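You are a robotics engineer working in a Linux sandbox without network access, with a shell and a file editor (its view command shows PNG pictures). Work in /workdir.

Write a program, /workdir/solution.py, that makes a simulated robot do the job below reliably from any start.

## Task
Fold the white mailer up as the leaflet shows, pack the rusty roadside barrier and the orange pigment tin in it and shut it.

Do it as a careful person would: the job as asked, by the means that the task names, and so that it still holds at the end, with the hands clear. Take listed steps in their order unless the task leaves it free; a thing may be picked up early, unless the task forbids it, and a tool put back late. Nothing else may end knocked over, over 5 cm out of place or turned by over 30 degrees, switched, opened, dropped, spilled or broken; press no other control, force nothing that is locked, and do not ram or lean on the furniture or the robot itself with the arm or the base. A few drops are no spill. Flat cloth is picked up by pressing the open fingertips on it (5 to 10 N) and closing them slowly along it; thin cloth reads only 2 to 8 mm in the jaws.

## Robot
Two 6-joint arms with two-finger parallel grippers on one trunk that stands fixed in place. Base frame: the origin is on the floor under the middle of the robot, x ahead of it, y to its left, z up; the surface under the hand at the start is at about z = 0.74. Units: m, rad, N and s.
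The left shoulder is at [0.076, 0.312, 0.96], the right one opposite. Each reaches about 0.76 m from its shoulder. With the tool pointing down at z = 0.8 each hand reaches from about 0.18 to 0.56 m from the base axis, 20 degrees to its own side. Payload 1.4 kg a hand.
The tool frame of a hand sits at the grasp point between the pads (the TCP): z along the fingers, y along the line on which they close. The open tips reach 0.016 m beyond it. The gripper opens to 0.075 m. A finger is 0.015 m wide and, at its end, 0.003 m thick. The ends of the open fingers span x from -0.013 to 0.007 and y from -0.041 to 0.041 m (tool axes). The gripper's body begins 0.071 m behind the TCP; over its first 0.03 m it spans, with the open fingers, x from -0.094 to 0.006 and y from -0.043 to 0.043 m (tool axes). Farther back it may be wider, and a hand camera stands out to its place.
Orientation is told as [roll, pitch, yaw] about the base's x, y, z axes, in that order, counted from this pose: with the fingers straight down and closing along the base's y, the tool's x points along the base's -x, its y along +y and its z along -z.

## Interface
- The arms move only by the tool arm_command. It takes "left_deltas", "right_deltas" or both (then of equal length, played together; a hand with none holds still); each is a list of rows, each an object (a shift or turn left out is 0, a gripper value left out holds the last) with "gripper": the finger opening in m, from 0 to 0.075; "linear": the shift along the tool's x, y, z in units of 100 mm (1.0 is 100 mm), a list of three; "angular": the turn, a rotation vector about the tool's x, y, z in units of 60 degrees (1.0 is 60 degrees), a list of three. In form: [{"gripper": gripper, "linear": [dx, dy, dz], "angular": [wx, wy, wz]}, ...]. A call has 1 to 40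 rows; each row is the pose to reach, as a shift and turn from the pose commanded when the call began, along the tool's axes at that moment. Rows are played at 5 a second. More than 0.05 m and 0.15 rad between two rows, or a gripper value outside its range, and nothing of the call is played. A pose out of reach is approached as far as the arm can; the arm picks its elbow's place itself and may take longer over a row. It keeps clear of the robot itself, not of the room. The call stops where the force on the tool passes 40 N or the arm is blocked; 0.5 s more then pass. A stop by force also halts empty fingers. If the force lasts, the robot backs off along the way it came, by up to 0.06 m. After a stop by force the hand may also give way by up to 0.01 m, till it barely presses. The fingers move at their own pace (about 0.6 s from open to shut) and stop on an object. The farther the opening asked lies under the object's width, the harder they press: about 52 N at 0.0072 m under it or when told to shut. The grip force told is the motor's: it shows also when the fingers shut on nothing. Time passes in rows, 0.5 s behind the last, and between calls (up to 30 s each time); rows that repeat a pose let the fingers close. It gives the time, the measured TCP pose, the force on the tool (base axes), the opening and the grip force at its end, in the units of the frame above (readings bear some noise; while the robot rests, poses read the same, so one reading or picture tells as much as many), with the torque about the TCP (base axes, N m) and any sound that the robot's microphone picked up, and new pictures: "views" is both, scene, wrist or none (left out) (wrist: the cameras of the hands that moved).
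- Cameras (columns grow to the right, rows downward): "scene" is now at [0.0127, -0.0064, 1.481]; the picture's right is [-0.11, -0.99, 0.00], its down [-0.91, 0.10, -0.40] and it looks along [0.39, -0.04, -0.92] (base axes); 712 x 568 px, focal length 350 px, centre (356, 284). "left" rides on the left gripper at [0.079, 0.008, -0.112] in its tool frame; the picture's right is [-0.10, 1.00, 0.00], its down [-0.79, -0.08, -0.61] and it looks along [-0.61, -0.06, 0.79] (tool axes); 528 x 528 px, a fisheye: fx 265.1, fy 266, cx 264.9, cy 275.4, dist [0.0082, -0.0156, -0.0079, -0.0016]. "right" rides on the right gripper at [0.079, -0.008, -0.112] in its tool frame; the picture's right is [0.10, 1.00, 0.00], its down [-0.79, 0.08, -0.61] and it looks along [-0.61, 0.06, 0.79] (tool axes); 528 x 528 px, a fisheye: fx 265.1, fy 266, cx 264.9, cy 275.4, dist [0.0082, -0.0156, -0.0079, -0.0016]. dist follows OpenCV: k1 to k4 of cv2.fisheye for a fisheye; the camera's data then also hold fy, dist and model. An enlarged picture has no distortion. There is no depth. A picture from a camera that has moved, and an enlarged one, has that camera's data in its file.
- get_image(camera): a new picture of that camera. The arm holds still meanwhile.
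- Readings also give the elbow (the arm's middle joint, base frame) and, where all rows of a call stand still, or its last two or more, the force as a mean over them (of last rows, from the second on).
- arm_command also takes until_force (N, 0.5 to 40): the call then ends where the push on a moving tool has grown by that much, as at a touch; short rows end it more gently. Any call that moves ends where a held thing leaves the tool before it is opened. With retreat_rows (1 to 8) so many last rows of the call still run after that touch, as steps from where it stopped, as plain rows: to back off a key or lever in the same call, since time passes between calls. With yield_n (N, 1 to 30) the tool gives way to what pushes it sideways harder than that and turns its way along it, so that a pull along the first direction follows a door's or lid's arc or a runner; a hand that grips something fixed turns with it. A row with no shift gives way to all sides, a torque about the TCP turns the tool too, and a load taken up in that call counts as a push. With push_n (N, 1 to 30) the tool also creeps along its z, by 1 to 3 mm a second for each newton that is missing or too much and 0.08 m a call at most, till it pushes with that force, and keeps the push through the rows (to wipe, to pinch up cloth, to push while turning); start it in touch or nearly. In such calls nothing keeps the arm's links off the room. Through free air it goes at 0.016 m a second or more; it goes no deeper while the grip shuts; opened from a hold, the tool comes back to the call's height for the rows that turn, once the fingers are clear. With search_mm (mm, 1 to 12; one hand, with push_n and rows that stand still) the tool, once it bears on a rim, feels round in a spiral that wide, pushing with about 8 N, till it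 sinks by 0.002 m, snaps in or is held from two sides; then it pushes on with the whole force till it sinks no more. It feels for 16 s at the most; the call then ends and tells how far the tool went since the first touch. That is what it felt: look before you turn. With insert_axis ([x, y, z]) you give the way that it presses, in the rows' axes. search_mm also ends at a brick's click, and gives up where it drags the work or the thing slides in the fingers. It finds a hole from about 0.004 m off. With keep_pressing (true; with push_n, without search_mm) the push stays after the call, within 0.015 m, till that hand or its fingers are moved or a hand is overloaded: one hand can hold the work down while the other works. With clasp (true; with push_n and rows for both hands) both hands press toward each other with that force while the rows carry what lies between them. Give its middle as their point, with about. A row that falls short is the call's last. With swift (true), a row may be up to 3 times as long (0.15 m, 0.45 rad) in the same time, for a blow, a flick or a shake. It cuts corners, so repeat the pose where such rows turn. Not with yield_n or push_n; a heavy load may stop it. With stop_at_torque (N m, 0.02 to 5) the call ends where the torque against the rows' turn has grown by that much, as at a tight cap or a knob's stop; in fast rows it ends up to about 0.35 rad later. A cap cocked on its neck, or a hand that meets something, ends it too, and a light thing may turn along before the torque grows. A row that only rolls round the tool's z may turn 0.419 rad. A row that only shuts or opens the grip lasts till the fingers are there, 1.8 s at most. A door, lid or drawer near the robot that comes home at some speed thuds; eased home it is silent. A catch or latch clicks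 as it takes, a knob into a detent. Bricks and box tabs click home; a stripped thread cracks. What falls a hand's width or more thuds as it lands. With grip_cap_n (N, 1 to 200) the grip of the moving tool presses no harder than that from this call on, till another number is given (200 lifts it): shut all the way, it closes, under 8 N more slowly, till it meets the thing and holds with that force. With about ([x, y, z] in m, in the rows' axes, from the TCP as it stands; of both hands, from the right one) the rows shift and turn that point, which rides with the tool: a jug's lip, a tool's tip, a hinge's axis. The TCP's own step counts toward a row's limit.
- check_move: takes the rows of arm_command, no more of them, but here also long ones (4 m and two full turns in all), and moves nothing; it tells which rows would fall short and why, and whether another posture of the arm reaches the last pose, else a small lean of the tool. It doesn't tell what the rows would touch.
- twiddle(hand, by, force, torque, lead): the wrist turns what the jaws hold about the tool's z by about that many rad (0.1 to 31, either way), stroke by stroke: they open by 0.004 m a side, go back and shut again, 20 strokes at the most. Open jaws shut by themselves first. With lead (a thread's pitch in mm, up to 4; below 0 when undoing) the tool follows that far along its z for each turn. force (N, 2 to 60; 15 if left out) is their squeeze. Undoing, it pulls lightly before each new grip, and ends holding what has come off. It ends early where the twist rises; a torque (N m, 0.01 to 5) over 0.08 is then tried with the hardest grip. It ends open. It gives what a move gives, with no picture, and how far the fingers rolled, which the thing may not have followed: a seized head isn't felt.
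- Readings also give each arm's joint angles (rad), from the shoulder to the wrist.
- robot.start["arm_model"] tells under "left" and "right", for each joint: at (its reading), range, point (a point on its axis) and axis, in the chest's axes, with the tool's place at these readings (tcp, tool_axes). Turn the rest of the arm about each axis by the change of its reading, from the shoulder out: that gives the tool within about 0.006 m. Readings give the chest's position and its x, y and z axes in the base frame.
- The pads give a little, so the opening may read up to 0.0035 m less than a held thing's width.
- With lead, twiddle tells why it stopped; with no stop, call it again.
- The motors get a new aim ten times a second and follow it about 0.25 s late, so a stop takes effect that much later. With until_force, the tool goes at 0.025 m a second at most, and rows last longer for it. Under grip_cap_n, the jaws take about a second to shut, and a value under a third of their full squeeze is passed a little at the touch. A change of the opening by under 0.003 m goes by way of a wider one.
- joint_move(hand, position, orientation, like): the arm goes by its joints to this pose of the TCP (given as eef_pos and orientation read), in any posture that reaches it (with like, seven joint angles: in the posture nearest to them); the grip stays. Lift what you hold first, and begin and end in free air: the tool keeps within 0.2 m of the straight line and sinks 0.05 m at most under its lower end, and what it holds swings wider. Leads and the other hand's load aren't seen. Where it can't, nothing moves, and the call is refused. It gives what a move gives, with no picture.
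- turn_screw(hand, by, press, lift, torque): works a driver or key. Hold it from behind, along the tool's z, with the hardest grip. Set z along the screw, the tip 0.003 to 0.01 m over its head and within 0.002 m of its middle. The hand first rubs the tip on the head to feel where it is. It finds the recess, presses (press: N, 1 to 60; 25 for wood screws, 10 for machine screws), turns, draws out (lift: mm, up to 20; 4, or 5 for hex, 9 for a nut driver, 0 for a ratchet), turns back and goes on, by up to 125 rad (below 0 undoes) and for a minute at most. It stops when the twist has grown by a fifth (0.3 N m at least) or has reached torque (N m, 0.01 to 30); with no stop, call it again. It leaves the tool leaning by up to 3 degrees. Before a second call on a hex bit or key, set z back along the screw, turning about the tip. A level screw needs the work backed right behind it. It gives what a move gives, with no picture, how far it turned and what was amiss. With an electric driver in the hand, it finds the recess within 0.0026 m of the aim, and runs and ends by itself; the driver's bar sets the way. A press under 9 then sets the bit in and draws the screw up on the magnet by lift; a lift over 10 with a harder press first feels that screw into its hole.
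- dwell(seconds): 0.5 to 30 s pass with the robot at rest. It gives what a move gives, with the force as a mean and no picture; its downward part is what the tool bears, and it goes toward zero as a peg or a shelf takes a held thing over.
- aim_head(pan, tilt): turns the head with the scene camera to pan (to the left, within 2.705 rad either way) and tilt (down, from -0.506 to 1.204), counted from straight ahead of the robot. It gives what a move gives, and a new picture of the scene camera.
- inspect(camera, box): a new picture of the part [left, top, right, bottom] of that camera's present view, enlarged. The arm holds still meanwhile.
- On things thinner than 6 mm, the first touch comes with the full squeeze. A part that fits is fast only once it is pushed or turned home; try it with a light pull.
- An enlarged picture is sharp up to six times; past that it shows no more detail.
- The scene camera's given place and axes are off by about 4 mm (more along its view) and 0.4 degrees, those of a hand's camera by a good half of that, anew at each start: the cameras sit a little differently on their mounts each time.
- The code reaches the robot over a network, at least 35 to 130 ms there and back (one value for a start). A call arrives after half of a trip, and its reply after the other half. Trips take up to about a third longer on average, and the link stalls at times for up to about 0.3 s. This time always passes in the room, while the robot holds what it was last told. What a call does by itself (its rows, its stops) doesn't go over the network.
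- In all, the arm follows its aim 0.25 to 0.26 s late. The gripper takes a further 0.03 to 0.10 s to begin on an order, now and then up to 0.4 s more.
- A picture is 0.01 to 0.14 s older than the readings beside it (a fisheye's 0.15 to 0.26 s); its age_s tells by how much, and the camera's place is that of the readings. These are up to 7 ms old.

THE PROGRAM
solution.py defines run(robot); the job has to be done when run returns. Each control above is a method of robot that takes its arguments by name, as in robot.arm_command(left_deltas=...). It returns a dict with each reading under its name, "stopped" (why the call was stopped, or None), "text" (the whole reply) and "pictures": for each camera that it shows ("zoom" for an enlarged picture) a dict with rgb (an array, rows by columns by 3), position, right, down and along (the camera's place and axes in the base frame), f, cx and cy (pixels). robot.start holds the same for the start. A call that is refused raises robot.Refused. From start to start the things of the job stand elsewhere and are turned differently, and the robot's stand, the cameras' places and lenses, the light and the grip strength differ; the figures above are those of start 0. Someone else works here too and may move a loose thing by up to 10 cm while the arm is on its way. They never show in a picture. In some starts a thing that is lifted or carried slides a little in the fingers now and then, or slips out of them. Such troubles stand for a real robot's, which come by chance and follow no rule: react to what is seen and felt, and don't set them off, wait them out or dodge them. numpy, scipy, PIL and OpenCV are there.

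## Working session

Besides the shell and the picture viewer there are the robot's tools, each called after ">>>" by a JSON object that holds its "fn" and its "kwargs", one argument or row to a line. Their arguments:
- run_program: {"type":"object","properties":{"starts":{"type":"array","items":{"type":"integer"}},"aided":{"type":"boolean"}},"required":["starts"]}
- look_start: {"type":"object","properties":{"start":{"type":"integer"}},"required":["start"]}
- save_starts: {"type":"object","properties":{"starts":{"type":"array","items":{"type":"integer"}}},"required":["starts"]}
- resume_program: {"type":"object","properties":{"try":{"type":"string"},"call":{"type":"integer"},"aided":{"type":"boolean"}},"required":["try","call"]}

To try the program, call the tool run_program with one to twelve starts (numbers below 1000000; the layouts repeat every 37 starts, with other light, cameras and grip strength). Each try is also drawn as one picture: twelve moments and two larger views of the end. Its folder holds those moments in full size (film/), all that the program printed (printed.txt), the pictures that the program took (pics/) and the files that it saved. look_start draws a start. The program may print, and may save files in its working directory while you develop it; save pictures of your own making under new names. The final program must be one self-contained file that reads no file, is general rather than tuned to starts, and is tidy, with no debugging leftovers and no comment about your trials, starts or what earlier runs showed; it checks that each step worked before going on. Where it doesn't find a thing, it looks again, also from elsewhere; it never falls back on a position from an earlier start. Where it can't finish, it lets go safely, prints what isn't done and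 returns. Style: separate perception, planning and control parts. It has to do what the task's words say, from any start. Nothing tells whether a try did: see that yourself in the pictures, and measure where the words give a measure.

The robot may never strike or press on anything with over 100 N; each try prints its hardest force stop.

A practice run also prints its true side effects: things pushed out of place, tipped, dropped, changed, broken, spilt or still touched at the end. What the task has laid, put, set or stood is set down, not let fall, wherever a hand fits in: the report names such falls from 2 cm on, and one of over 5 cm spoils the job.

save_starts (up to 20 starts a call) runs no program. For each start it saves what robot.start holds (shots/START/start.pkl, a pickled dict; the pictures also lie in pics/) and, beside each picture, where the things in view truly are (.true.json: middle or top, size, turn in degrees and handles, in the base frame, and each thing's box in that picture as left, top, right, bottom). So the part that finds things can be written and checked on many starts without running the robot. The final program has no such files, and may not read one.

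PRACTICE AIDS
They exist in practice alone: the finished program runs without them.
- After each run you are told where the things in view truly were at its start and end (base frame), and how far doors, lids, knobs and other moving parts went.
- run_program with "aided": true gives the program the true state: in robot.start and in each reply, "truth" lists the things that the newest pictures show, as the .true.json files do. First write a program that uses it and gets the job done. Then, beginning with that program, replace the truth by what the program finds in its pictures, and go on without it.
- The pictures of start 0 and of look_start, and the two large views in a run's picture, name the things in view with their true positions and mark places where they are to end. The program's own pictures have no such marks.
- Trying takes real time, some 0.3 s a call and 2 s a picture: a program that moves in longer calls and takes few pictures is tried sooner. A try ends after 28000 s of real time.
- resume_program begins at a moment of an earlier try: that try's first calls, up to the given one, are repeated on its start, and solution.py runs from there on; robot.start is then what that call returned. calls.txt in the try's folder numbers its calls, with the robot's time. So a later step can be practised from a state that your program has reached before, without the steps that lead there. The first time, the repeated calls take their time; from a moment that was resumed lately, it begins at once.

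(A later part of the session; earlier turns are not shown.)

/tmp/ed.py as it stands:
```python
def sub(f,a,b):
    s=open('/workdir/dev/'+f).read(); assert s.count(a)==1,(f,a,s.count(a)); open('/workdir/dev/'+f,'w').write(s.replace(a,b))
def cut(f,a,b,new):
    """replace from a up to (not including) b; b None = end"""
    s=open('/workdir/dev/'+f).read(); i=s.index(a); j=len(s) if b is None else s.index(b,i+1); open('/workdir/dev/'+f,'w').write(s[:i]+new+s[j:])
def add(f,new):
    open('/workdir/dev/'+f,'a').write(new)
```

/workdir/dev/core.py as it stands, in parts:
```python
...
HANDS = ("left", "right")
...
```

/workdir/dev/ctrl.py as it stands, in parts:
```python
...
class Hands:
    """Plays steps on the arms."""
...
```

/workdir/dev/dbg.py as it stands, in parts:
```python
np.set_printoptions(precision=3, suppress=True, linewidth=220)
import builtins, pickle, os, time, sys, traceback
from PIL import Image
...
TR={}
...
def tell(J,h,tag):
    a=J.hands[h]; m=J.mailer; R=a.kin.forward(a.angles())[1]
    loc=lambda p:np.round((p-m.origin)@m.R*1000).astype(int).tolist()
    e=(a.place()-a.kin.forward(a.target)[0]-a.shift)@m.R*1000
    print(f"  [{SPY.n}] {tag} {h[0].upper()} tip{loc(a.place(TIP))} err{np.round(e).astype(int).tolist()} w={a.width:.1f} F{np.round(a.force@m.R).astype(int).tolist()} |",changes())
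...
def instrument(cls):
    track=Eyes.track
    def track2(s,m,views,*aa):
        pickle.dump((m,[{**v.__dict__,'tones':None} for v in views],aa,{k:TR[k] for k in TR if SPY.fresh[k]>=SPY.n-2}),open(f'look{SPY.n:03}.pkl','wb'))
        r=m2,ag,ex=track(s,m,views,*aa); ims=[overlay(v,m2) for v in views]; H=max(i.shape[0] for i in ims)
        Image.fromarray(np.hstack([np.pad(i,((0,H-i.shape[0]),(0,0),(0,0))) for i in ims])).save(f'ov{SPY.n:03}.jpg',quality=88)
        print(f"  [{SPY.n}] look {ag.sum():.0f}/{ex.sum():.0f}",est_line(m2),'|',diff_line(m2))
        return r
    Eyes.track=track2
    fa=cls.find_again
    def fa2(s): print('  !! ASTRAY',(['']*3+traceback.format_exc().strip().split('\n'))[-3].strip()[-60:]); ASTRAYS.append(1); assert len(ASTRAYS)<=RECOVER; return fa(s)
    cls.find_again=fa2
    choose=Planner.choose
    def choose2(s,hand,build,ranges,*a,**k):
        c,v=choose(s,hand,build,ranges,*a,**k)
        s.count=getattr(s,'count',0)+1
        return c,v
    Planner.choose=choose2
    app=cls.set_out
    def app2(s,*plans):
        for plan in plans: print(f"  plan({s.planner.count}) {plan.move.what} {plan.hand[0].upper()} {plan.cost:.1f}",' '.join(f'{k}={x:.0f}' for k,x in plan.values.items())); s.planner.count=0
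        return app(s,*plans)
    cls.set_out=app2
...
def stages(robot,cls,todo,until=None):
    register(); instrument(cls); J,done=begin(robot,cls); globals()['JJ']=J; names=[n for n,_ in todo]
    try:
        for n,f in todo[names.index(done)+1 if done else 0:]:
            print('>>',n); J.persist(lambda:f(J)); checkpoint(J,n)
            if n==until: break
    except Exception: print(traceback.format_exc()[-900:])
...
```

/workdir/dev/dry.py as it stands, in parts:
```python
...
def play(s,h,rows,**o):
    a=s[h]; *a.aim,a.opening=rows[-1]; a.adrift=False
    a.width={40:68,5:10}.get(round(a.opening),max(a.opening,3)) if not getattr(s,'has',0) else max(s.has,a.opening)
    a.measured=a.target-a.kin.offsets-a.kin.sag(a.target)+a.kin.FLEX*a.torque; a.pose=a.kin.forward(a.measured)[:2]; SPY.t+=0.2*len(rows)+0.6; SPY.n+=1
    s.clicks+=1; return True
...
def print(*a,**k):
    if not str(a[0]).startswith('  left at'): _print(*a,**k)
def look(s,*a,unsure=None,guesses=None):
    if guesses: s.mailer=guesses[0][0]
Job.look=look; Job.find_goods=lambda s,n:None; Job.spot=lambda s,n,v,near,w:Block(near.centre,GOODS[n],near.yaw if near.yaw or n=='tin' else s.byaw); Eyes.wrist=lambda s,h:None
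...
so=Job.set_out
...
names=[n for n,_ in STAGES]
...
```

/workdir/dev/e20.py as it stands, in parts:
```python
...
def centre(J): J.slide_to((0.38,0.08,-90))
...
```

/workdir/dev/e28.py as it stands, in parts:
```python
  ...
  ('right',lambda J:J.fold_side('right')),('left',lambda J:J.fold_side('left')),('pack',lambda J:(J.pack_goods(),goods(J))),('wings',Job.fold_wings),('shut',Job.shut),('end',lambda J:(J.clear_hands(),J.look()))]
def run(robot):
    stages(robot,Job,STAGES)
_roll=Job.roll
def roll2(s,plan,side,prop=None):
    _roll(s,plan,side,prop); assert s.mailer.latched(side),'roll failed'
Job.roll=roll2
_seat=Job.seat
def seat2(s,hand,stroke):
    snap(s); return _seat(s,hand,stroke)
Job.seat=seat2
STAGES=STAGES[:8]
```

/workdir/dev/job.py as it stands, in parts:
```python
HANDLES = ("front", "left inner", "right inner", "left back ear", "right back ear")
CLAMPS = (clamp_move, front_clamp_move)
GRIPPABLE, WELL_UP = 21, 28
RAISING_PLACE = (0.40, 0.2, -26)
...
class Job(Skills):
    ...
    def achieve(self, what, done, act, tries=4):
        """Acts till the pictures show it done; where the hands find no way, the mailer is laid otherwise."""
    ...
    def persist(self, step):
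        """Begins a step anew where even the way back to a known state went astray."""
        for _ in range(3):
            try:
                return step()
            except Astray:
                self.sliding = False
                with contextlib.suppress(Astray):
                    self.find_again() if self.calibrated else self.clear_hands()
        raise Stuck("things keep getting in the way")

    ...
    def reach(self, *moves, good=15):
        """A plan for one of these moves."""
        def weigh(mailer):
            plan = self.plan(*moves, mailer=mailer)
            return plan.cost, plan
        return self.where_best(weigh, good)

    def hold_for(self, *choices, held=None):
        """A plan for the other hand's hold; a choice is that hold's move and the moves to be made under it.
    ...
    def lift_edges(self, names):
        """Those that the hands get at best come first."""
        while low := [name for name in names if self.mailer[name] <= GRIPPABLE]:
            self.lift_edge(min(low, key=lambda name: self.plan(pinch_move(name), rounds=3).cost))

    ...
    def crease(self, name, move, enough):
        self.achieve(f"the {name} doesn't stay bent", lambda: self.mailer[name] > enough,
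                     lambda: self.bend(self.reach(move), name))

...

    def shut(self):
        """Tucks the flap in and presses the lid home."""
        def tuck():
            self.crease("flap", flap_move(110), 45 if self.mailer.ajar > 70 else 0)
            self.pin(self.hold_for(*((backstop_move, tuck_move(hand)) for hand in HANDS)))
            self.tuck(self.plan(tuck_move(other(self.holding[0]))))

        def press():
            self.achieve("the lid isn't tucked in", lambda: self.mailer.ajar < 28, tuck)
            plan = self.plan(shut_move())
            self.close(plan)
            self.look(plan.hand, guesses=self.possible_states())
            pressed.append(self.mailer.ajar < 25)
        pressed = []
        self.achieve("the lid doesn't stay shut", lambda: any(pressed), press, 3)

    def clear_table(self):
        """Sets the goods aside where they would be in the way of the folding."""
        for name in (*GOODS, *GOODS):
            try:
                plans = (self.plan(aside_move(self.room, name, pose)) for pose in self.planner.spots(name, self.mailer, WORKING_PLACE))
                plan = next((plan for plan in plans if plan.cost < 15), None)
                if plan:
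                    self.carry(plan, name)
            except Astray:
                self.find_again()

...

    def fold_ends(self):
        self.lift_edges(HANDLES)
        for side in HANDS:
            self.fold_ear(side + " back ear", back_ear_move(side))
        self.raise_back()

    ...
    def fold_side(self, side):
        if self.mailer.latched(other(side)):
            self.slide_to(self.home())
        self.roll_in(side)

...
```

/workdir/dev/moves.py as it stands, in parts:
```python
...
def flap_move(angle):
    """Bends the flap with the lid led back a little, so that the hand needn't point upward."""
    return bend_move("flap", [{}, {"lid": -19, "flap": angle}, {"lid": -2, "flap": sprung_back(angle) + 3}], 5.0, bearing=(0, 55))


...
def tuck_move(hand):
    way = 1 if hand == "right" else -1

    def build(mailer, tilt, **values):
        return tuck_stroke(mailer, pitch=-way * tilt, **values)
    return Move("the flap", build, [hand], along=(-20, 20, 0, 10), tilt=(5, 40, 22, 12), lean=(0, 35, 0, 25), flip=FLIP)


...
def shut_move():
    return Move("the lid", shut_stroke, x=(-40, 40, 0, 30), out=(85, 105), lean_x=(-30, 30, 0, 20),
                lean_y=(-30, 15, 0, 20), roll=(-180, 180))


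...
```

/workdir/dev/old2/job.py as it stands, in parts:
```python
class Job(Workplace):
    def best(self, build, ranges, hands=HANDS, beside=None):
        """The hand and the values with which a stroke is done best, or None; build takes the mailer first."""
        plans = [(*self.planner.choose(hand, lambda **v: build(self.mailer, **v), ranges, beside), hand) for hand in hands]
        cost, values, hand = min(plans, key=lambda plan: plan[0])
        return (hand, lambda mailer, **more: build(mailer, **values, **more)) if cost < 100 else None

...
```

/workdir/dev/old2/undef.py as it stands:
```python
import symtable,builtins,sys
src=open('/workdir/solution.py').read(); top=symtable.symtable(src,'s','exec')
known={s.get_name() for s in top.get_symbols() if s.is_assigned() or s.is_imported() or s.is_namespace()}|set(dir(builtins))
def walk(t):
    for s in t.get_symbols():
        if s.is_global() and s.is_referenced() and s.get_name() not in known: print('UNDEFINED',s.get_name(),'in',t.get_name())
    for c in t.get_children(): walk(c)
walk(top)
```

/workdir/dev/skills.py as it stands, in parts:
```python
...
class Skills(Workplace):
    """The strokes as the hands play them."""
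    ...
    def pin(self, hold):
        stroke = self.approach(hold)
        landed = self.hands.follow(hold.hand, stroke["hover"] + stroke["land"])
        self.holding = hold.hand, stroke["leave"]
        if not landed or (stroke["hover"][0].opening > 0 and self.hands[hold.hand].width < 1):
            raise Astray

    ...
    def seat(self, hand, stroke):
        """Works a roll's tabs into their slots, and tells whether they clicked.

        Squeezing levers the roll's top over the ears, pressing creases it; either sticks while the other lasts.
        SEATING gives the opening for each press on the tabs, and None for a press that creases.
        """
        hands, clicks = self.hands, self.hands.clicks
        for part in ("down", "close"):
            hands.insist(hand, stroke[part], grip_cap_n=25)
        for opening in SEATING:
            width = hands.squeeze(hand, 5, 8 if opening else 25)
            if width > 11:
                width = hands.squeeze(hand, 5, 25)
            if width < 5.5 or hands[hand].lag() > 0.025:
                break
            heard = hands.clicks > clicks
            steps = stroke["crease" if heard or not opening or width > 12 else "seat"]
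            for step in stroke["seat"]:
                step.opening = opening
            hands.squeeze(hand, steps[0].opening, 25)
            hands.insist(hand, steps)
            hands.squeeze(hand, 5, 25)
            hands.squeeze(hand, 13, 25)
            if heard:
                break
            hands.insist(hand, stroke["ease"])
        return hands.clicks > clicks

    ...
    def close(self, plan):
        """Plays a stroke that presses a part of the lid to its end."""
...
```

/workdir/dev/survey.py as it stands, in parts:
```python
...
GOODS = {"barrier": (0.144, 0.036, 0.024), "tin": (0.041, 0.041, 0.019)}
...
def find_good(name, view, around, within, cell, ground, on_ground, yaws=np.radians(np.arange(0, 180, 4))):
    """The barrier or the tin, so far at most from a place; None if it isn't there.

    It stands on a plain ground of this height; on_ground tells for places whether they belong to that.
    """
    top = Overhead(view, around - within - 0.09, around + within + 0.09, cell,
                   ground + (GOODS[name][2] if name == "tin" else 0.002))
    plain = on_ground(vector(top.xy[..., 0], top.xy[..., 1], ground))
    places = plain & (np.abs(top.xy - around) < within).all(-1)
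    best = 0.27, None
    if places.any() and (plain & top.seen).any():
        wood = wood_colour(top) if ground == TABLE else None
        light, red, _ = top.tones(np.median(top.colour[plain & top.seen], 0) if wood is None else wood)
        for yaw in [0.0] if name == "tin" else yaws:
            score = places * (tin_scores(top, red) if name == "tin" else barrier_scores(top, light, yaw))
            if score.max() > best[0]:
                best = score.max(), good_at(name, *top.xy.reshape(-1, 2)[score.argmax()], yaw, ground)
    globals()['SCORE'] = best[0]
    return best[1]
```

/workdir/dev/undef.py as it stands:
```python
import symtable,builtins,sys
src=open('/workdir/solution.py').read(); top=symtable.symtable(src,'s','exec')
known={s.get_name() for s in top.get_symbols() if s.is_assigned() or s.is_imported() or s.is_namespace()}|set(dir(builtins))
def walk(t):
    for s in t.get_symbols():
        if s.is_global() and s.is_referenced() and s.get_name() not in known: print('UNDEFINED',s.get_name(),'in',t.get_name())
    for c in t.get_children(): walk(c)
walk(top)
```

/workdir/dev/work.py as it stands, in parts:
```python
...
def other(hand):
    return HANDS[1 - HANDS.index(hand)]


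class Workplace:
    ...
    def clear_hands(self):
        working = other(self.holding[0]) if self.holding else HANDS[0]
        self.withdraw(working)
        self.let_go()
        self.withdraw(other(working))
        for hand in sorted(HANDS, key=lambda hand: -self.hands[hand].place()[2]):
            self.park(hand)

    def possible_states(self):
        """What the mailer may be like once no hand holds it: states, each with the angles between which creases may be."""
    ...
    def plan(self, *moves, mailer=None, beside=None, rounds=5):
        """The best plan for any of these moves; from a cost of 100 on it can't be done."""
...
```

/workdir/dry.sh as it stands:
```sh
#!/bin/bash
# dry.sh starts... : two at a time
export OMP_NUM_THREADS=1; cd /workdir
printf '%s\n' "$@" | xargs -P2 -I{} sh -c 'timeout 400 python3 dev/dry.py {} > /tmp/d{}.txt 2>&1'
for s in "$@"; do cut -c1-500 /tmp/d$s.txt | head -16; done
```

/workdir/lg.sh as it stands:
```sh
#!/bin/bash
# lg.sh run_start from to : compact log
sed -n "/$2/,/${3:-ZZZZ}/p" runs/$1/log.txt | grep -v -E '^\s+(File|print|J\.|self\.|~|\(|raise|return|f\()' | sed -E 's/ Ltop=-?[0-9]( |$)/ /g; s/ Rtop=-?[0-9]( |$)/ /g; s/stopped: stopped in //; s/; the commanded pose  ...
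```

```bash
cd /workdir; cat > /tmp/p.py <<'E'
from ed import *
sub('survey.py',"    globals()['SCORE'] = best[0]\n",'')
sub('skills.py','''            heard = hands.clicks > clicks
            steps = stroke["crease" if heard or not opening or width > 12 else "seat"]
            for step in stroke["seat"]:
                step.opening = opening
''','''            heard, steps = hands.clicks > clicks, stroke["crease"]
            if opening and not heard and width < 12:
                steps = stroke["seat"]
                for step in steps:
                    step.opening = opening
''')
cut('job.py','    def shut(self):','    def clear_table','''    def shut(self):
        """Tucks the flap in, presses the lid home and sees, with the hands away, that it stays so."""
        def press():
            if self.mailer.ajar > AJAR:
                self.crease("flap", flap_move(110), 45 if self.mailer.ajar > 70 else 0)
                self.pin(self.hold_for(*((backstop_move, tuck_move(hand)) for hand in HANDS)))
                self.tuck(self.plan(tuck_move(other(self.holding[0]))))
            if self.mailer.ajar < AJAR:
                self.close(self.reach(shut_move()))
                self.clear_hands()
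                self.look(guesses=self.possible_states())
                pressed.append(self.mailer.ajar < AJAR)
        pressed = []
        self.achieve("the lid doesn't stay shut", lambda: any(pressed), press, 6)

''')
sub('job.py','GRIPPABLE, WELL_UP = 21, 28','GRIPPABLE, WELL_UP, AJAR = 21, 28, 30')
sub('job.py','''            except Astray:
                self.sliding = False''','''            except (Astray, self.hands.robot.Refused):
                self.sliding = False''')
add('job.py','''
    def steps(self):
        return [("find the things", self.survey),
                ("learn the errors of arms and cameras", self.calibrate),
                ("set the goods aside", self.clear_table),
                ("raise the edges of the blank", lambda: self.lift_edges(HANDLES)),
                ("fold the back wall and its ears", self.fold_ends),
                ("fold the front wall and its ears", self.fold_front),
                ("roll the right side in", lambda: self.fold_side("right")),
                ("roll the left side in", lambda: self.fold_side("left")),
                ("pack the barrier and the tin", self.pack_goods),
                ("fold the wings of the lid", self.fold_wings),
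                ("shut the lid", self.shut)]
''')
sub('job.py','''    def fold_ends(self):
        self.lift_edges(HANDLES)
''','''    def fold_ends(self):
''')
open('dev/main.py','w').write('''

def run(robot):
    job = Job(robot)
    steps = job.steps()
    for done, (_, step) in enumerate(steps):
        try:
            job.persist(step)
        except Exception as trouble:
            with contextlib.suppress(Stuck, Astray, robot.Refused):
                job.clear_hands()
            print(f"Stopped: {trouble}. Not done: {'; '.join(what for what, _ in steps[done:])}.")
            return
    print("The mailer is folded, packed and shut.")
''')
open('dev/e29.py','w').write('''EACH=False; RECOVER=14; LIMIT=4000
def goods(J):
    print('  ',{k:(b.centre.round(3).tolist(),round(np.degrees(b.yaw))) for k,b in J.room.blocks.items() if k in GOODS},[(np.round(TR[k]['centre'],3).tolist(),TR[k]['yaw'],TR[k].get('tilt')) for k in ('rusty roadside barrier','orange pigment tin') if k in TR])
def nth(i): return lambda J:J.steps()[i][1]()
STAGES=[('sur',sur),('cal',cal),('aside',lambda J:(J.clear_table(),goods(J)))]+[(n,nth(i)) for i,n in enumerate('edges ends front right left pack wings shut'.split(),3)]+[('end',goods)]
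def run(robot):
    stages(robot,Job,STAGES)
''')
sub('dbg.py','''    fa=cls.find_again
''','''    play=Hands.play
    def play2(s,hand,rows,**o):
        ok=play(s,hand,rows,**o); f=sys._getframe(1); names=[]
        while f and f.f_code.co_name not in Skills.__dict__ and f.f_code.co_name not in ('let_go','withdraw','go'): names.append(f.f_code.co_name); f=f.f_back
        if f and f.f_code.co_name!='go' and 'settle' not in names:
            line=linecache.getline(f.f_code.co_filename,f.f_lineno); k=re.search(r'(?:stroke|prop)\\["(\\w+)"\\]',line)
            tag=f.f_code.co_name+':'+(f'sq{rows[-1][2]:.0f}' if 'squeeze' in names else k[1] if k else '')
            if not tag.endswith((':reach',':hover',':ease')) or not ok or 'take' in tag: tell(JJ,hand,tag)
        return ok
    Hands.play=play2
    fa=cls.find_again
''')
sub('dbg.py',"import builtins, pickle, os, time, sys, traceback","import builtins, pickle, os, time, sys, traceback, linecache, re")
sub('dbg.py',"""print('  !! ASTRAY',(['']*3+traceback.format_exc().strip().split('\\n'))[-3].strip()[-60:]);""","""print('  !! ASTRAY',(['']*3+traceback.format_exc().strip().split('\\n'))[-3].strip()[-30:],repr(sys.exc_info()[1]));""")
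E
PYTHONPATH=dev python3 /tmp/p.py; ./mkd.sh e29; grep -n 'ASTRAY' dev/dbg.py | cut -c1-250; sed -i "s/    if guesses: s.mailer=guesses\[0\]\[0\]/    if guesses: s.mailer=guesses[0][0]\n    if unsure and 'left front ear' in unsure and 'right front ear' in unsure: s.mailer=s.mailer.folded({'front':92,'left front ear':-41,'right front ear':-41})/" dev/dry.py; ./dry.sh 7 16
```

```text
77:    def fa2(s): print('  !! ASTRAY',(['']*3+traceback.format_exc().strip().split('\n'))[-3].strip()[-30:],repr(sys.exc_info()[1])); ASTRAYS.append(1); assert len(ASTRAYS)<=RECOVER; return fa(s)
122:EACH=False; RECOVER=6; ASTRAYS=[]; LIMIT=4100
#7 table [ 0.2  -0.28  0.57]  @291,370,-86
 aside: barrier:R0 tin:R0 [1s cpu, 44s]
 edges: ^Lback ear:L0 ^Lback ear:L0 ^Rback ear:L0 ^Rback ear:L0 ^Rinner:L0 ^Rinner:L0 >(0.36,0.30,-74) Lback ear:L0 ^front:L3 ^front:L3 ^Linner:L0 ^Linner:L0 [16s cpu, 248s]
 ends: Lback ear:L0 Rback ear:L3 >(0.39,0.29,-16) Lback ear:L0 Lback ear:L0 Lback ear:L0 [21s cpu, 323s]
 front: >(0.38,0.07,-87) front:L10 floor:R0 front wall:L0 >(0.37,0.08,-109) front:L0 Lfront ear:L3 >(0.38,0.15,-90) front:L0 Rfront ear:L4 [52s cpu, 475s]
 right: >(0.38,0.07,-87) front:L0 floor:L11 Rinner:R1 Lback ear:L0 Rroll:R5 [65s cpu, 572s]
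 left: >(0.44,0.03,-96) front:L0 front:R3 Linner:L3 Lroll:L3 [88s cpu, 659s]
 pack: >(0.38,0.03,-102) front:L0 barrier:R2 tin:R2 [92s cpu, 739s]
 wings: Lwing:L2 Rwing:R0 front:R0 Lwing:L1 >(0.39,0.07,-99) front:L0 front:L0 Rwing:R0 [102s cpu, 866s]
 shut: flap:R1 >(0.37,-0.01,-103) front:L0 back wall:R1 flap:L0 lid:L0 [160s cpu, 981s]
 end:    {} []
[160s cpu, 981s]
#16 table [ 0.16 -0.33  0.57]  @311,281,-60
 aside: barrier:R6 tin:R2 [1s cpu, 43s]
 edges: ^Lback ear:L0 ^Lback ear:L0 ^Rback ear:L0 ^Rback ear:L0 ^Rinner:L1 ^Rinner:L1 ^front:L1 ^front:L2 >(0.37,0.30,-88) Rinner:L1 ^Linner:L0 ^Linner:L0 [14s cpu, 251s]
 ends: Lback ear:L0 Rback ear:L3 >(0.37,0.25,-28) Lback ear:L0 Lback ear:L3 Lback ear:L3 [22s cpu, 323s]
 front: >(0.39,0.09,-85) front:L3 floor:R0 front wall:L0 >(0.38,0.10,-106) front:L0 Lfront ear:L3 >(0.38,0.13,-90) front:L0 Rfront ear:L4 [42s cpu, 472s]
 right: floor:L3 Rinner:R4 Lback ear:L0 Rroll:R5 [53s cpu, 558s]
 left: >(0.44,0.03,-96) front:L0 front:R3 Linner:L3 Lroll:L3 [78s cpu, 645s]
 pack: >(0.38,0.03,-102) front:L0 barrier:R8 tin:R2 [83s cpu, 722s]
 wings: Lwing:L2 Rwing:R0 front:R0 Lwing:L1 front:L0 Rwing:R0 [90s cpu, 838s]
 shut: flap:R2 back wall:R0 flap:L0 lid:L0 [95s cpu, 919s]
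 end:    {} []
[95s cpu, 919s]
```

```bash
cd /workdir; for s in 5 10; do W=170 ./lg.sh 067_start$s '>> pack' '>> wings' | sed -E 's/ (Lfe|Lbe|Lwall|Ltop|Linner|Rfe|Rbe|Rwall|Rtop|Rinner|front|back)=[0-9]+//g' | head -12; done;  W=170 ./lg.sh 067_start5 '>> left' '>> pack' | tail -6 | sed -E 's/ (Lfe|Lbe|Lwall|Ltop|Linner|Rfe|Rbe|Rwall|Rtop|Rinner|front|back)=[0-9]+//g'
```

```text
>> pack
plan(1) the front L 0.0 along=1 out=33 pitch=-0 flip=1
[530] look 196/254 @460,41,-98 | true:  458,39,-98
!! ASTRAY File "solution.py", line 2056, in approach
[536] look 254/291 @462,42,-98 | true:  458,39,-98
plan(1) the front L 0.0 along=1 out=25 pitch=-0 flip=0
[543] look 195/272 @461,42,-98 | true:  458,39,-98
[545] gripped L tip[-2, -63, 29] err[-2, 1, 2] w=2.1 F[1, 1, 2] | @459,39,-98 z1 tilt1
[546] led L tip[18, -139, 29] err[-1, 3, 3] w=2.1 F[3, 4, 1] |  @382,28,-102 z4 tilt3
[549] look 199/252 @383,30,-102 | true:  380,28,-102
plan(1) the barrier R 0.9 turn=-25 end=114 lean=-3 x=-1 y=22 tip_back=10
[557] picked R tip[306, 116, -4] err[1, -3, -4] w=35.0 F[1, -1, 2] |  @380,28,-102
>> pack
plan(1) the front L 0.0 along=0 out=34 pitch=-0 flip=1
[549] look 167/209 Rwing=-4 @467,39,-98 | true:  462,43,-97
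!! ASTRAY File "solution.py", line 2056, in approach
[555] look 266/287 @468,40,-98 | true:  462,43,-97
plan(1) the front L 0.0 along=0 out=31 pitch=0 flip=0
[562] look 247/295 @466,39,-98 | true:  462,43,-97
[564] gripped L tip[0, -65, 33] err[0, -1, 1] w=2.1 F[0, -1, 1] | @461,43,-98 z2 tilt1
[565] led L tip[17, -148, 34] err[0, 1, 1] w=2.1 F[4, 4, 0] |  @377,36,-101 z5 tilt4
[568] look 217/253 @379,32,-102 | true:  374,36,-101
plan(1) the barrier R 1.2 turn=-147 end=95 lean=-10 x=1 y=23 tip_back=10
[577] picked R tip[262, 219, -1] err[2, -1, -1] w=35.0 F[0, -1, 1] |  @374,36,-101
[522] left L tip[-96, 18, 98] err[-1, 2, 3] w=27.9 F[-1, -2, -4] |  @442,23,-97
[524] look 250/344 @445,28,-97 | true:  442,23,-97
[524] look 228/397 @445,27,-97 | true:
[524] look 233/401 @445,27,-97 | true: L
== left call 525 t=1187 real=2767 cpu=128
>> pack
```

```bash
cd /workdir && cat mk.sh mkd.sh && cat resume.txt 2>/dev/null; ls; wc -l dev/*.py | tail -40
```

```text
#!/bin/bash
cd /workdir/dev; out=""; for f in "$@"; do out="$out $f.py"; done; cat $out > ../solution.py; python3 -m py_compile ../solution.py
python3 undef.py
./mk.sh core model vision survey plan strokes moves ctrl eyes work skills job dbg "$@"
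/workdir/runs/065_start4/cp_front.pkl
__pycache__
dev
dry.sh
last.sh
lg.sh
mk.sh
mkd.sh
pics
pm.sh
resume.txt
runs
shots
solution.py
start0
    29 dev/g2.py
   289 dev/job.py
    30 dev/lib.py
    14 dev/main.py
   180 dev/model.py
    12 dev/mont.py
   199 dev/moves.py
   306 dev/plan.py
    27 dev/scan.py
   214 dev/skills.py
   284 dev/strokes.py
   161 dev/survey.py
    18 dev/t10.py
    28 dev/t11.py
     8 dev/t12.py
    15 dev/t13.py
    13 dev/t14.py
    22 dev/t15.py
    22 dev/t16.py
    10 dev/t17.py
    27 dev/t18.py
     9 dev/t19.py
    28 dev/t20.py
    30 dev/t21.py
    42 dev/t22.py
    22 dev/t23.py
    14 dev/t24.py
    12 dev/t25.py
     7 dev/t26.py
    14 dev/t27.py
    20 dev/t30.py
    18 dev/t31.py
     8 dev/t9.py
    15 dev/top.py
     8 dev/undef.py
    20 dev/util.py
   239 dev/vision.py
    21 dev/why.py
   232 dev/work.py
  3661 total
```

```bash
cd /workdir && cat dev/job.py dev/main.py dev/e29.py
```

```text
HANDLES = ("front", "left inner", "right inner", "left back ear", "right back ear")
CLAMPS = (clamp_move, front_clamp_move)
GRIPPABLE, WELL_UP, AJAR = 21, 28, 30
RAISING_PLACE = (0.40, 0.2, -26)
WORKING_PLACE = (0.42, 0.08, -79)
SECOND_PLACE = (0.44, 0.03, -96)
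CLOSING_PLACE = (0.38, 0.03, -102)


class Job(Skills):
    sliding = back_is_up = False

    def achieve(self, what, done, act, tries=4):
        """Acts till the pictures show it done; where the hands find no way, the mailer is laid otherwise."""
        mishaps = 0
        for _ in range(tries):
            if done():
                return
            try:
                act()
            except (Astray, Stuck) as trouble:
                mishaps += 1 + isinstance(trouble, Stuck)
                self.find_again()
                if mishaps > 1:
                    self.lay_otherwise(mishaps - 2)
        if not done():
            raise Stuck(what)

    def persist(self, step):
        """Begins a step anew where even the way back to a known state went astray."""
        for _ in range(3):
            try:
                return step()
            except (Astray, self.hands.robot.Refused):
                self.sliding = False
                with contextlib.suppress(Astray):
                    self.find_again() if self.calibrated else self.clear_hands()
        raise Stuck("things keep getting in the way")

    def lay_otherwise(self, choice):
        places = [pose for pose in self.planner.places(self.mailer, self.home()) if not self.lies_at(pose)]
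        if self.handles() and len(places) > choice and not self.sliding:
            self.slide_to(places[choice])

    def home(self):
        """Where the mailer is best worked on: beside the leaflet while it is flat, then between the hands."""
        m, room = self.mailer, self.room
        if all(map(m.latched, HANDS)):
            x, y, yaw = CLOSING_PLACE
        elif m.locked():
            x, y, yaw = SECOND_PLACE
        elif self.back_is_up:
            x, y, yaw = WORKING_PLACE
        elif min(m[side + " back ear"] for side in HANDS) > 62:
            x, y, yaw = max(RAISING_PLACE[0], room.near + 0.135), min(RAISING_PLACE[1], room.left - 0.27), RAISING_PLACE[2]
        else:
            x, y, yaw = max(0.37, room.near + 0.15), room.left - 0.27, -88
        return self.free_place(m, (x, y, yaw))

    def free_place(self, mailer, liked):
        liked = np.array([max(liked[0], self.room.near + 0.075), *liked[1:]])
        return next(iter(self.planner.places(mailer, liked)), liked)

    def lies_at(self, pose, leeway=1.0):
        m = self.mailer
        return max(np.linalg.norm(m.origin[:2] - pose[:2]) / 0.012, abs((m.yaw - pose[2] + 180) % 360 - 180) / 4) < leeway

    def handles(self):
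        m = self.mailer
        bases = {"front": "floor", "left inner": "left wall", "right inner": "right wall"}
        return ["front"] if m.locked() else [name for name in HANDLES if m[name] > GRIPPABLE and m[bases.get(name, "back")] < 10]

    def slide_to(self, goal):
        def slide():
            way = self.planner.slide_way(self.mailer, goal)
            if way is None:
                raise Stuck("the mailer has no free way to where the hands reach it")
            for count in (24, 17, 11, 6):
                plan = self.plan(*(slide_move(self.mailer, name, way[:count]) for name in self.handles()))
                if plan.cost < 40:
                    break
            self.bend(plan, *self.handles())
        self.sliding, leeway = True, iter((1.0, 1.2, 1.7, 2.2, 2.7, 3.2, 0))
        with contextlib.suppress(Stuck):
            self.achieve("the mailer can't be slid", lambda: self.lies_at(goal, next(leeway)), slide, 6)
        self.sliding = False

    def where_best(self, weigh, good):
        """What weigh(mailer) gives, as a cost and a plan; where the mailer lies badly for it, it is slid elsewhere first."""
        cost, plan = weigh(self.mailer)
        for _ in range(2):
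            if cost < good or not self.handles():
                break
            best = min(cost, 100) - 5, None
            for tried, pose in enumerate(self.planner.places(self.mailer, self.home())):
                if best[0] > (good / 2 if tried < 16 else good + 30) and not self.lies_at(pose):
                    best = min(best, (weigh(self.mailer.laid(*pose))[0], pose), key=lambda pair: pair[0])
            if best[1] is None:
                break
            self.slide_to(best[1])
            cost, plan = weigh(self.mailer)
        return plan

    def reach(self, *moves, good=15):
        """A plan for one of these moves."""
        def weigh(mailer):
            plan = self.plan(*moves, mailer=mailer)
            return plan.cost, plan
        return self.where_best(weigh, good)

    def hold_for(self, *choices, held=None):
        """A plan for the other hand's hold; a choice is that hold's move and the moves to be made under it.

        held is the state into which the hold brings the mailer, if it changes it.
        """
        def weigh(mailer):
            best = np.inf, None
            for choice in choices:
                if best[0] > 15:
                    best = min(best, self.plan_hold(mailer, held or mailer, *choice), key=lambda pair: pair[0])
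            return best
        return self.where_best(weigh, 28)

    def lift_edge(self, name):
        """Pinches a flat panel up till it rests high enough to be gripped."""
        self.achieve(f"the {name} doesn't come up", lambda: self.mailer[name] > WELL_UP,
                     lambda: self.pinch(self.reach(pinch_move(name), good=7), name), 8)

    def lift_edges(self, names):
        """Those that the hands get at best come first."""
        while low := [name for name in names if self.mailer[name] <= GRIPPABLE]:
            self.lift_edge(min(low, key=lambda name: self.plan(pinch_move(name), rounds=3).cost))

    def fold_ear(self, ear, move):
        self.achieve(f"the {ear} doesn't stay in", lambda: self.mailer[ear] > 70,
                     lambda: self.bend(self.reach(move), ear, ear.split()[1]))

    def raise_back(self):
        """Lifts the back wall by an ear till it rests half way up."""
        def lifts(angle):
            return [back_wall_move(side, angle) for side in HANDS]

        def lift():
            plan = self.plan(*lifts(106))
            if plan.cost > 12:
                plan = self.reach(*lifts(84 if self.mailer["back"] < 14 else 106), good=12)
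            self.bend(plan, "back", "left back ear", "right back ear")
        enough = iter((36, 36, 35, 34, 32, 30, 28))
        self.achieve("the back wall doesn't come up", lambda: self.mailer["back"] > next(enough), lift, 6)
        self.back_is_up = True

    def stand_front(self):
        """Folds the front wall down over the floor, from where it springs back upright."""
        enough = iter((83, 83, 82, 81, 70))

        def flatten():
            hold = self.hold_for(*((side_pin_move, flatten_move(hand)) for hand in HANDS))
            self.pin(hold)
            plan = self.plan(flatten_move(other(hold.hand)))
            self.flatten(plan)
            self.let_go()
            self.look(plan.hand, unsure={"front": (55, 105), "left front ear": (-55, 5), "right front ear": (-55, 5)})
        self.achieve("the front wall doesn't stay up", lambda: self.mailer["front"] > next(enough), flatten)

    def lift_side(self, side):
        wall, inner = side + " wall", side + " inner"

        def lift():
            if self.mailer.latched(other(side)) and not self.holding:
                self.pin(self.hold_for(*((clamp, side_move(side), roll_move(side)) for clamp in CLAMPS)))
            elif not self.holding:
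                self.pin(self.hold_for((pin_move, side_move(side))))
            self.bend(self.plan(side_move(side)), wall, inner)
        self.achieve(f"the {wall} doesn't come up", lambda: self.mailer[wall] > 22, lift)

    def roll_in(self, side):
        """The other hand holds the mailer down, and the back wall upright while no side does."""
        wall, first = side + " wall", not self.mailer.latched(other(side))

        def roll_propped():
            self.lift_side(side)
            self.let_go()
            place = self.free_place(self.mailer.folded({"back": 66}), WORKING_PLACE)
            hold = self.hold_for((prop_move, roll_move(side)), held=self.mailer.laid(*place).folded({"back": 89}))
            prop = self.prop(hold)
            plan = self.plan(roll_move(side), mailer=self.mailer.folded({"back": 89}), beside=self.planner.swept(hold.hand, prop["rise"]))
            self.roll(plan, side, prop)
            self.let_go()
            if not self.mailer.latched(side):
                self.look(hold.hand, unsure={"back": (15, 50), **{s + " back ear": (55, 90) for s in HANDS}})

        def roll_clamped():
            self.lift_side(side)
            if not self.holding:
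                self.pin(self.hold_for(*((clamp, roll_move(side)) for clamp in CLAMPS)))
            self.roll(self.plan(roll_move(side)), side)
        self.achieve(f"the {wall} doesn't lock", lambda: self.mailer.latched(side), roll_propped if first else roll_clamped, 5)
        self.let_go()

    def crease(self, name, move, enough):
        self.achieve(f"the {name} doesn't stay bent", lambda: self.mailer[name] > enough,
                     lambda: self.bend(self.reach(move), name))

    def flatten_wing(self, side):
        """Pinches a wing against the lid, from where it springs back square."""
        wing, enough = side + " wing", iter((86, 86, 84, 82, 78))

        def flatten():
            if not self.holding:
                self.pin(self.hold_for((front_clamp_move, wing_flat_move(side))))
            self.close(self.plan(wing_flat_move(side)))
            self.look(side, unsure={wing: (35, 115)})
        self.achieve(f"the {wing} doesn't stay square", lambda: self.mailer[wing] > next(enough), flatten)
        self.let_go()

    def shut(self):
        """Tucks the flap in, presses the lid home and sees, with the hands away, that it stays so."""
        def press():
            if self.mailer.ajar > AJAR:
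                self.crease("flap", flap_move(110), 45 if self.mailer.ajar > 70 else 0)
                self.pin(self.hold_for(*((backstop_move, tuck_move(hand)) for hand in HANDS)))
                self.tuck(self.plan(tuck_move(other(self.holding[0]))))
            if self.mailer.ajar < AJAR:
                self.close(self.reach(shut_move()))
                self.clear_hands()
                self.look(guesses=self.possible_states())
                pressed.append(self.mailer.ajar < AJAR)
        pressed = []
        self.achieve("the lid doesn't stay shut", lambda: any(pressed), press, 6)

    def clear_table(self):
        """Sets the goods aside where they would be in the way of the folding."""
        for name in (*GOODS, *GOODS):
            try:
                plans = (self.plan(aside_move(self.room, name, pose)) for pose in self.planner.spots(name, self.mailer, WORKING_PLACE))
                plan = next((plan for plan in plans if plan.cost < 15), None)
                if plan:
                    self.carry(plan, name)
            except Astray:
                self.find_again()

    def pack(self, name):
        def packed():
            return self.mailer.encloses(self.room.blocks[name].rim(), 5 if name == "barrier" else 0).all()
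        self.achieve(f"the {name} isn't in the mailer", packed, lambda: self.carry(self.plan(pack_move(self.room, name)), name), 6)

    def fold_ends(self):
        for side in HANDS:
            self.fold_ear(side + " back ear", back_ear_move(side))
        self.raise_back()

    def fold_front(self):
        self.slide_to(self.home())
        self.stand_front()
        for side in HANDS:
            self.fold_ear(side + " front ear", front_ear_move(side))

    def fold_side(self, side):
        if self.mailer.latched(other(side)):
            self.slide_to(self.home())
        self.roll_in(side)

    def pack_goods(self):
        self.slide_to(self.home())
        for name in GOODS:
            self.pack(name)
        for name in GOODS:
            del self.room.blocks[name]

    def fold_wings(self):
        for side in HANDS:
            self.crease(side + " wing", wing_move(side, 100), 36)
        for side in HANDS:
            self.flatten_wing(side)

    def steps(self):
        return [("find the things", self.survey),
                ("learn the errors of arms and cameras", self.calibrate),
                ("set the goods aside", self.clear_table),
                ("raise the edges of the blank", lambda: self.lift_edges(HANDLES)),
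                ("fold the back wall and its ears", self.fold_ends),
                ("fold the front wall and its ears", self.fold_front),
                ("roll the right side in", lambda: self.fold_side("right")),
                ("roll the left side in", lambda: self.fold_side("left")),
                ("pack the barrier and the tin", self.pack_goods),
                ("fold the wings of the lid", self.fold_wings),
                ("shut the lid", self.shut)]


def run(robot):
    job = Job(robot)
    steps = job.steps()
    for done, (_, step) in enumerate(steps):
        try:
            job.persist(step)
        except Exception as trouble:
            with contextlib.suppress(Stuck, Astray, robot.Refused):
                job.clear_hands()
            print(f"Stopped: {trouble}. Not done: {'; '.join(what for what, _ in steps[done:])}.")
            return
    print("The mailer is folded, packed and shut.")
EACH=False; RECOVER=14; LIMIT=4000
def goods(J):
    print('  ',{k:(b.centre.round(3).tolist(),round(np.degrees(b.yaw))) for k,b in J.room.blocks.items() if k in GOODS},[(np.round(TR[k]['centre'],3).tolist(),TR[k]['yaw'],TR[k].get('tilt')) for k in ('rusty roadside barrier','orange pigment tin') if k in TR])
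def nth(i): return lambda J:J.steps()[i][1]()
STAGES=[('sur',sur),('cal',cal),('aside',lambda J:(J.clear_table(),goods(J)))]+[(n,nth(i)) for i,n in enumerate('edges ends front right left pack wings shut'.split(),3)]+[('end',goods)]
def run(robot):
    stages(robot,Job,STAGES)
```

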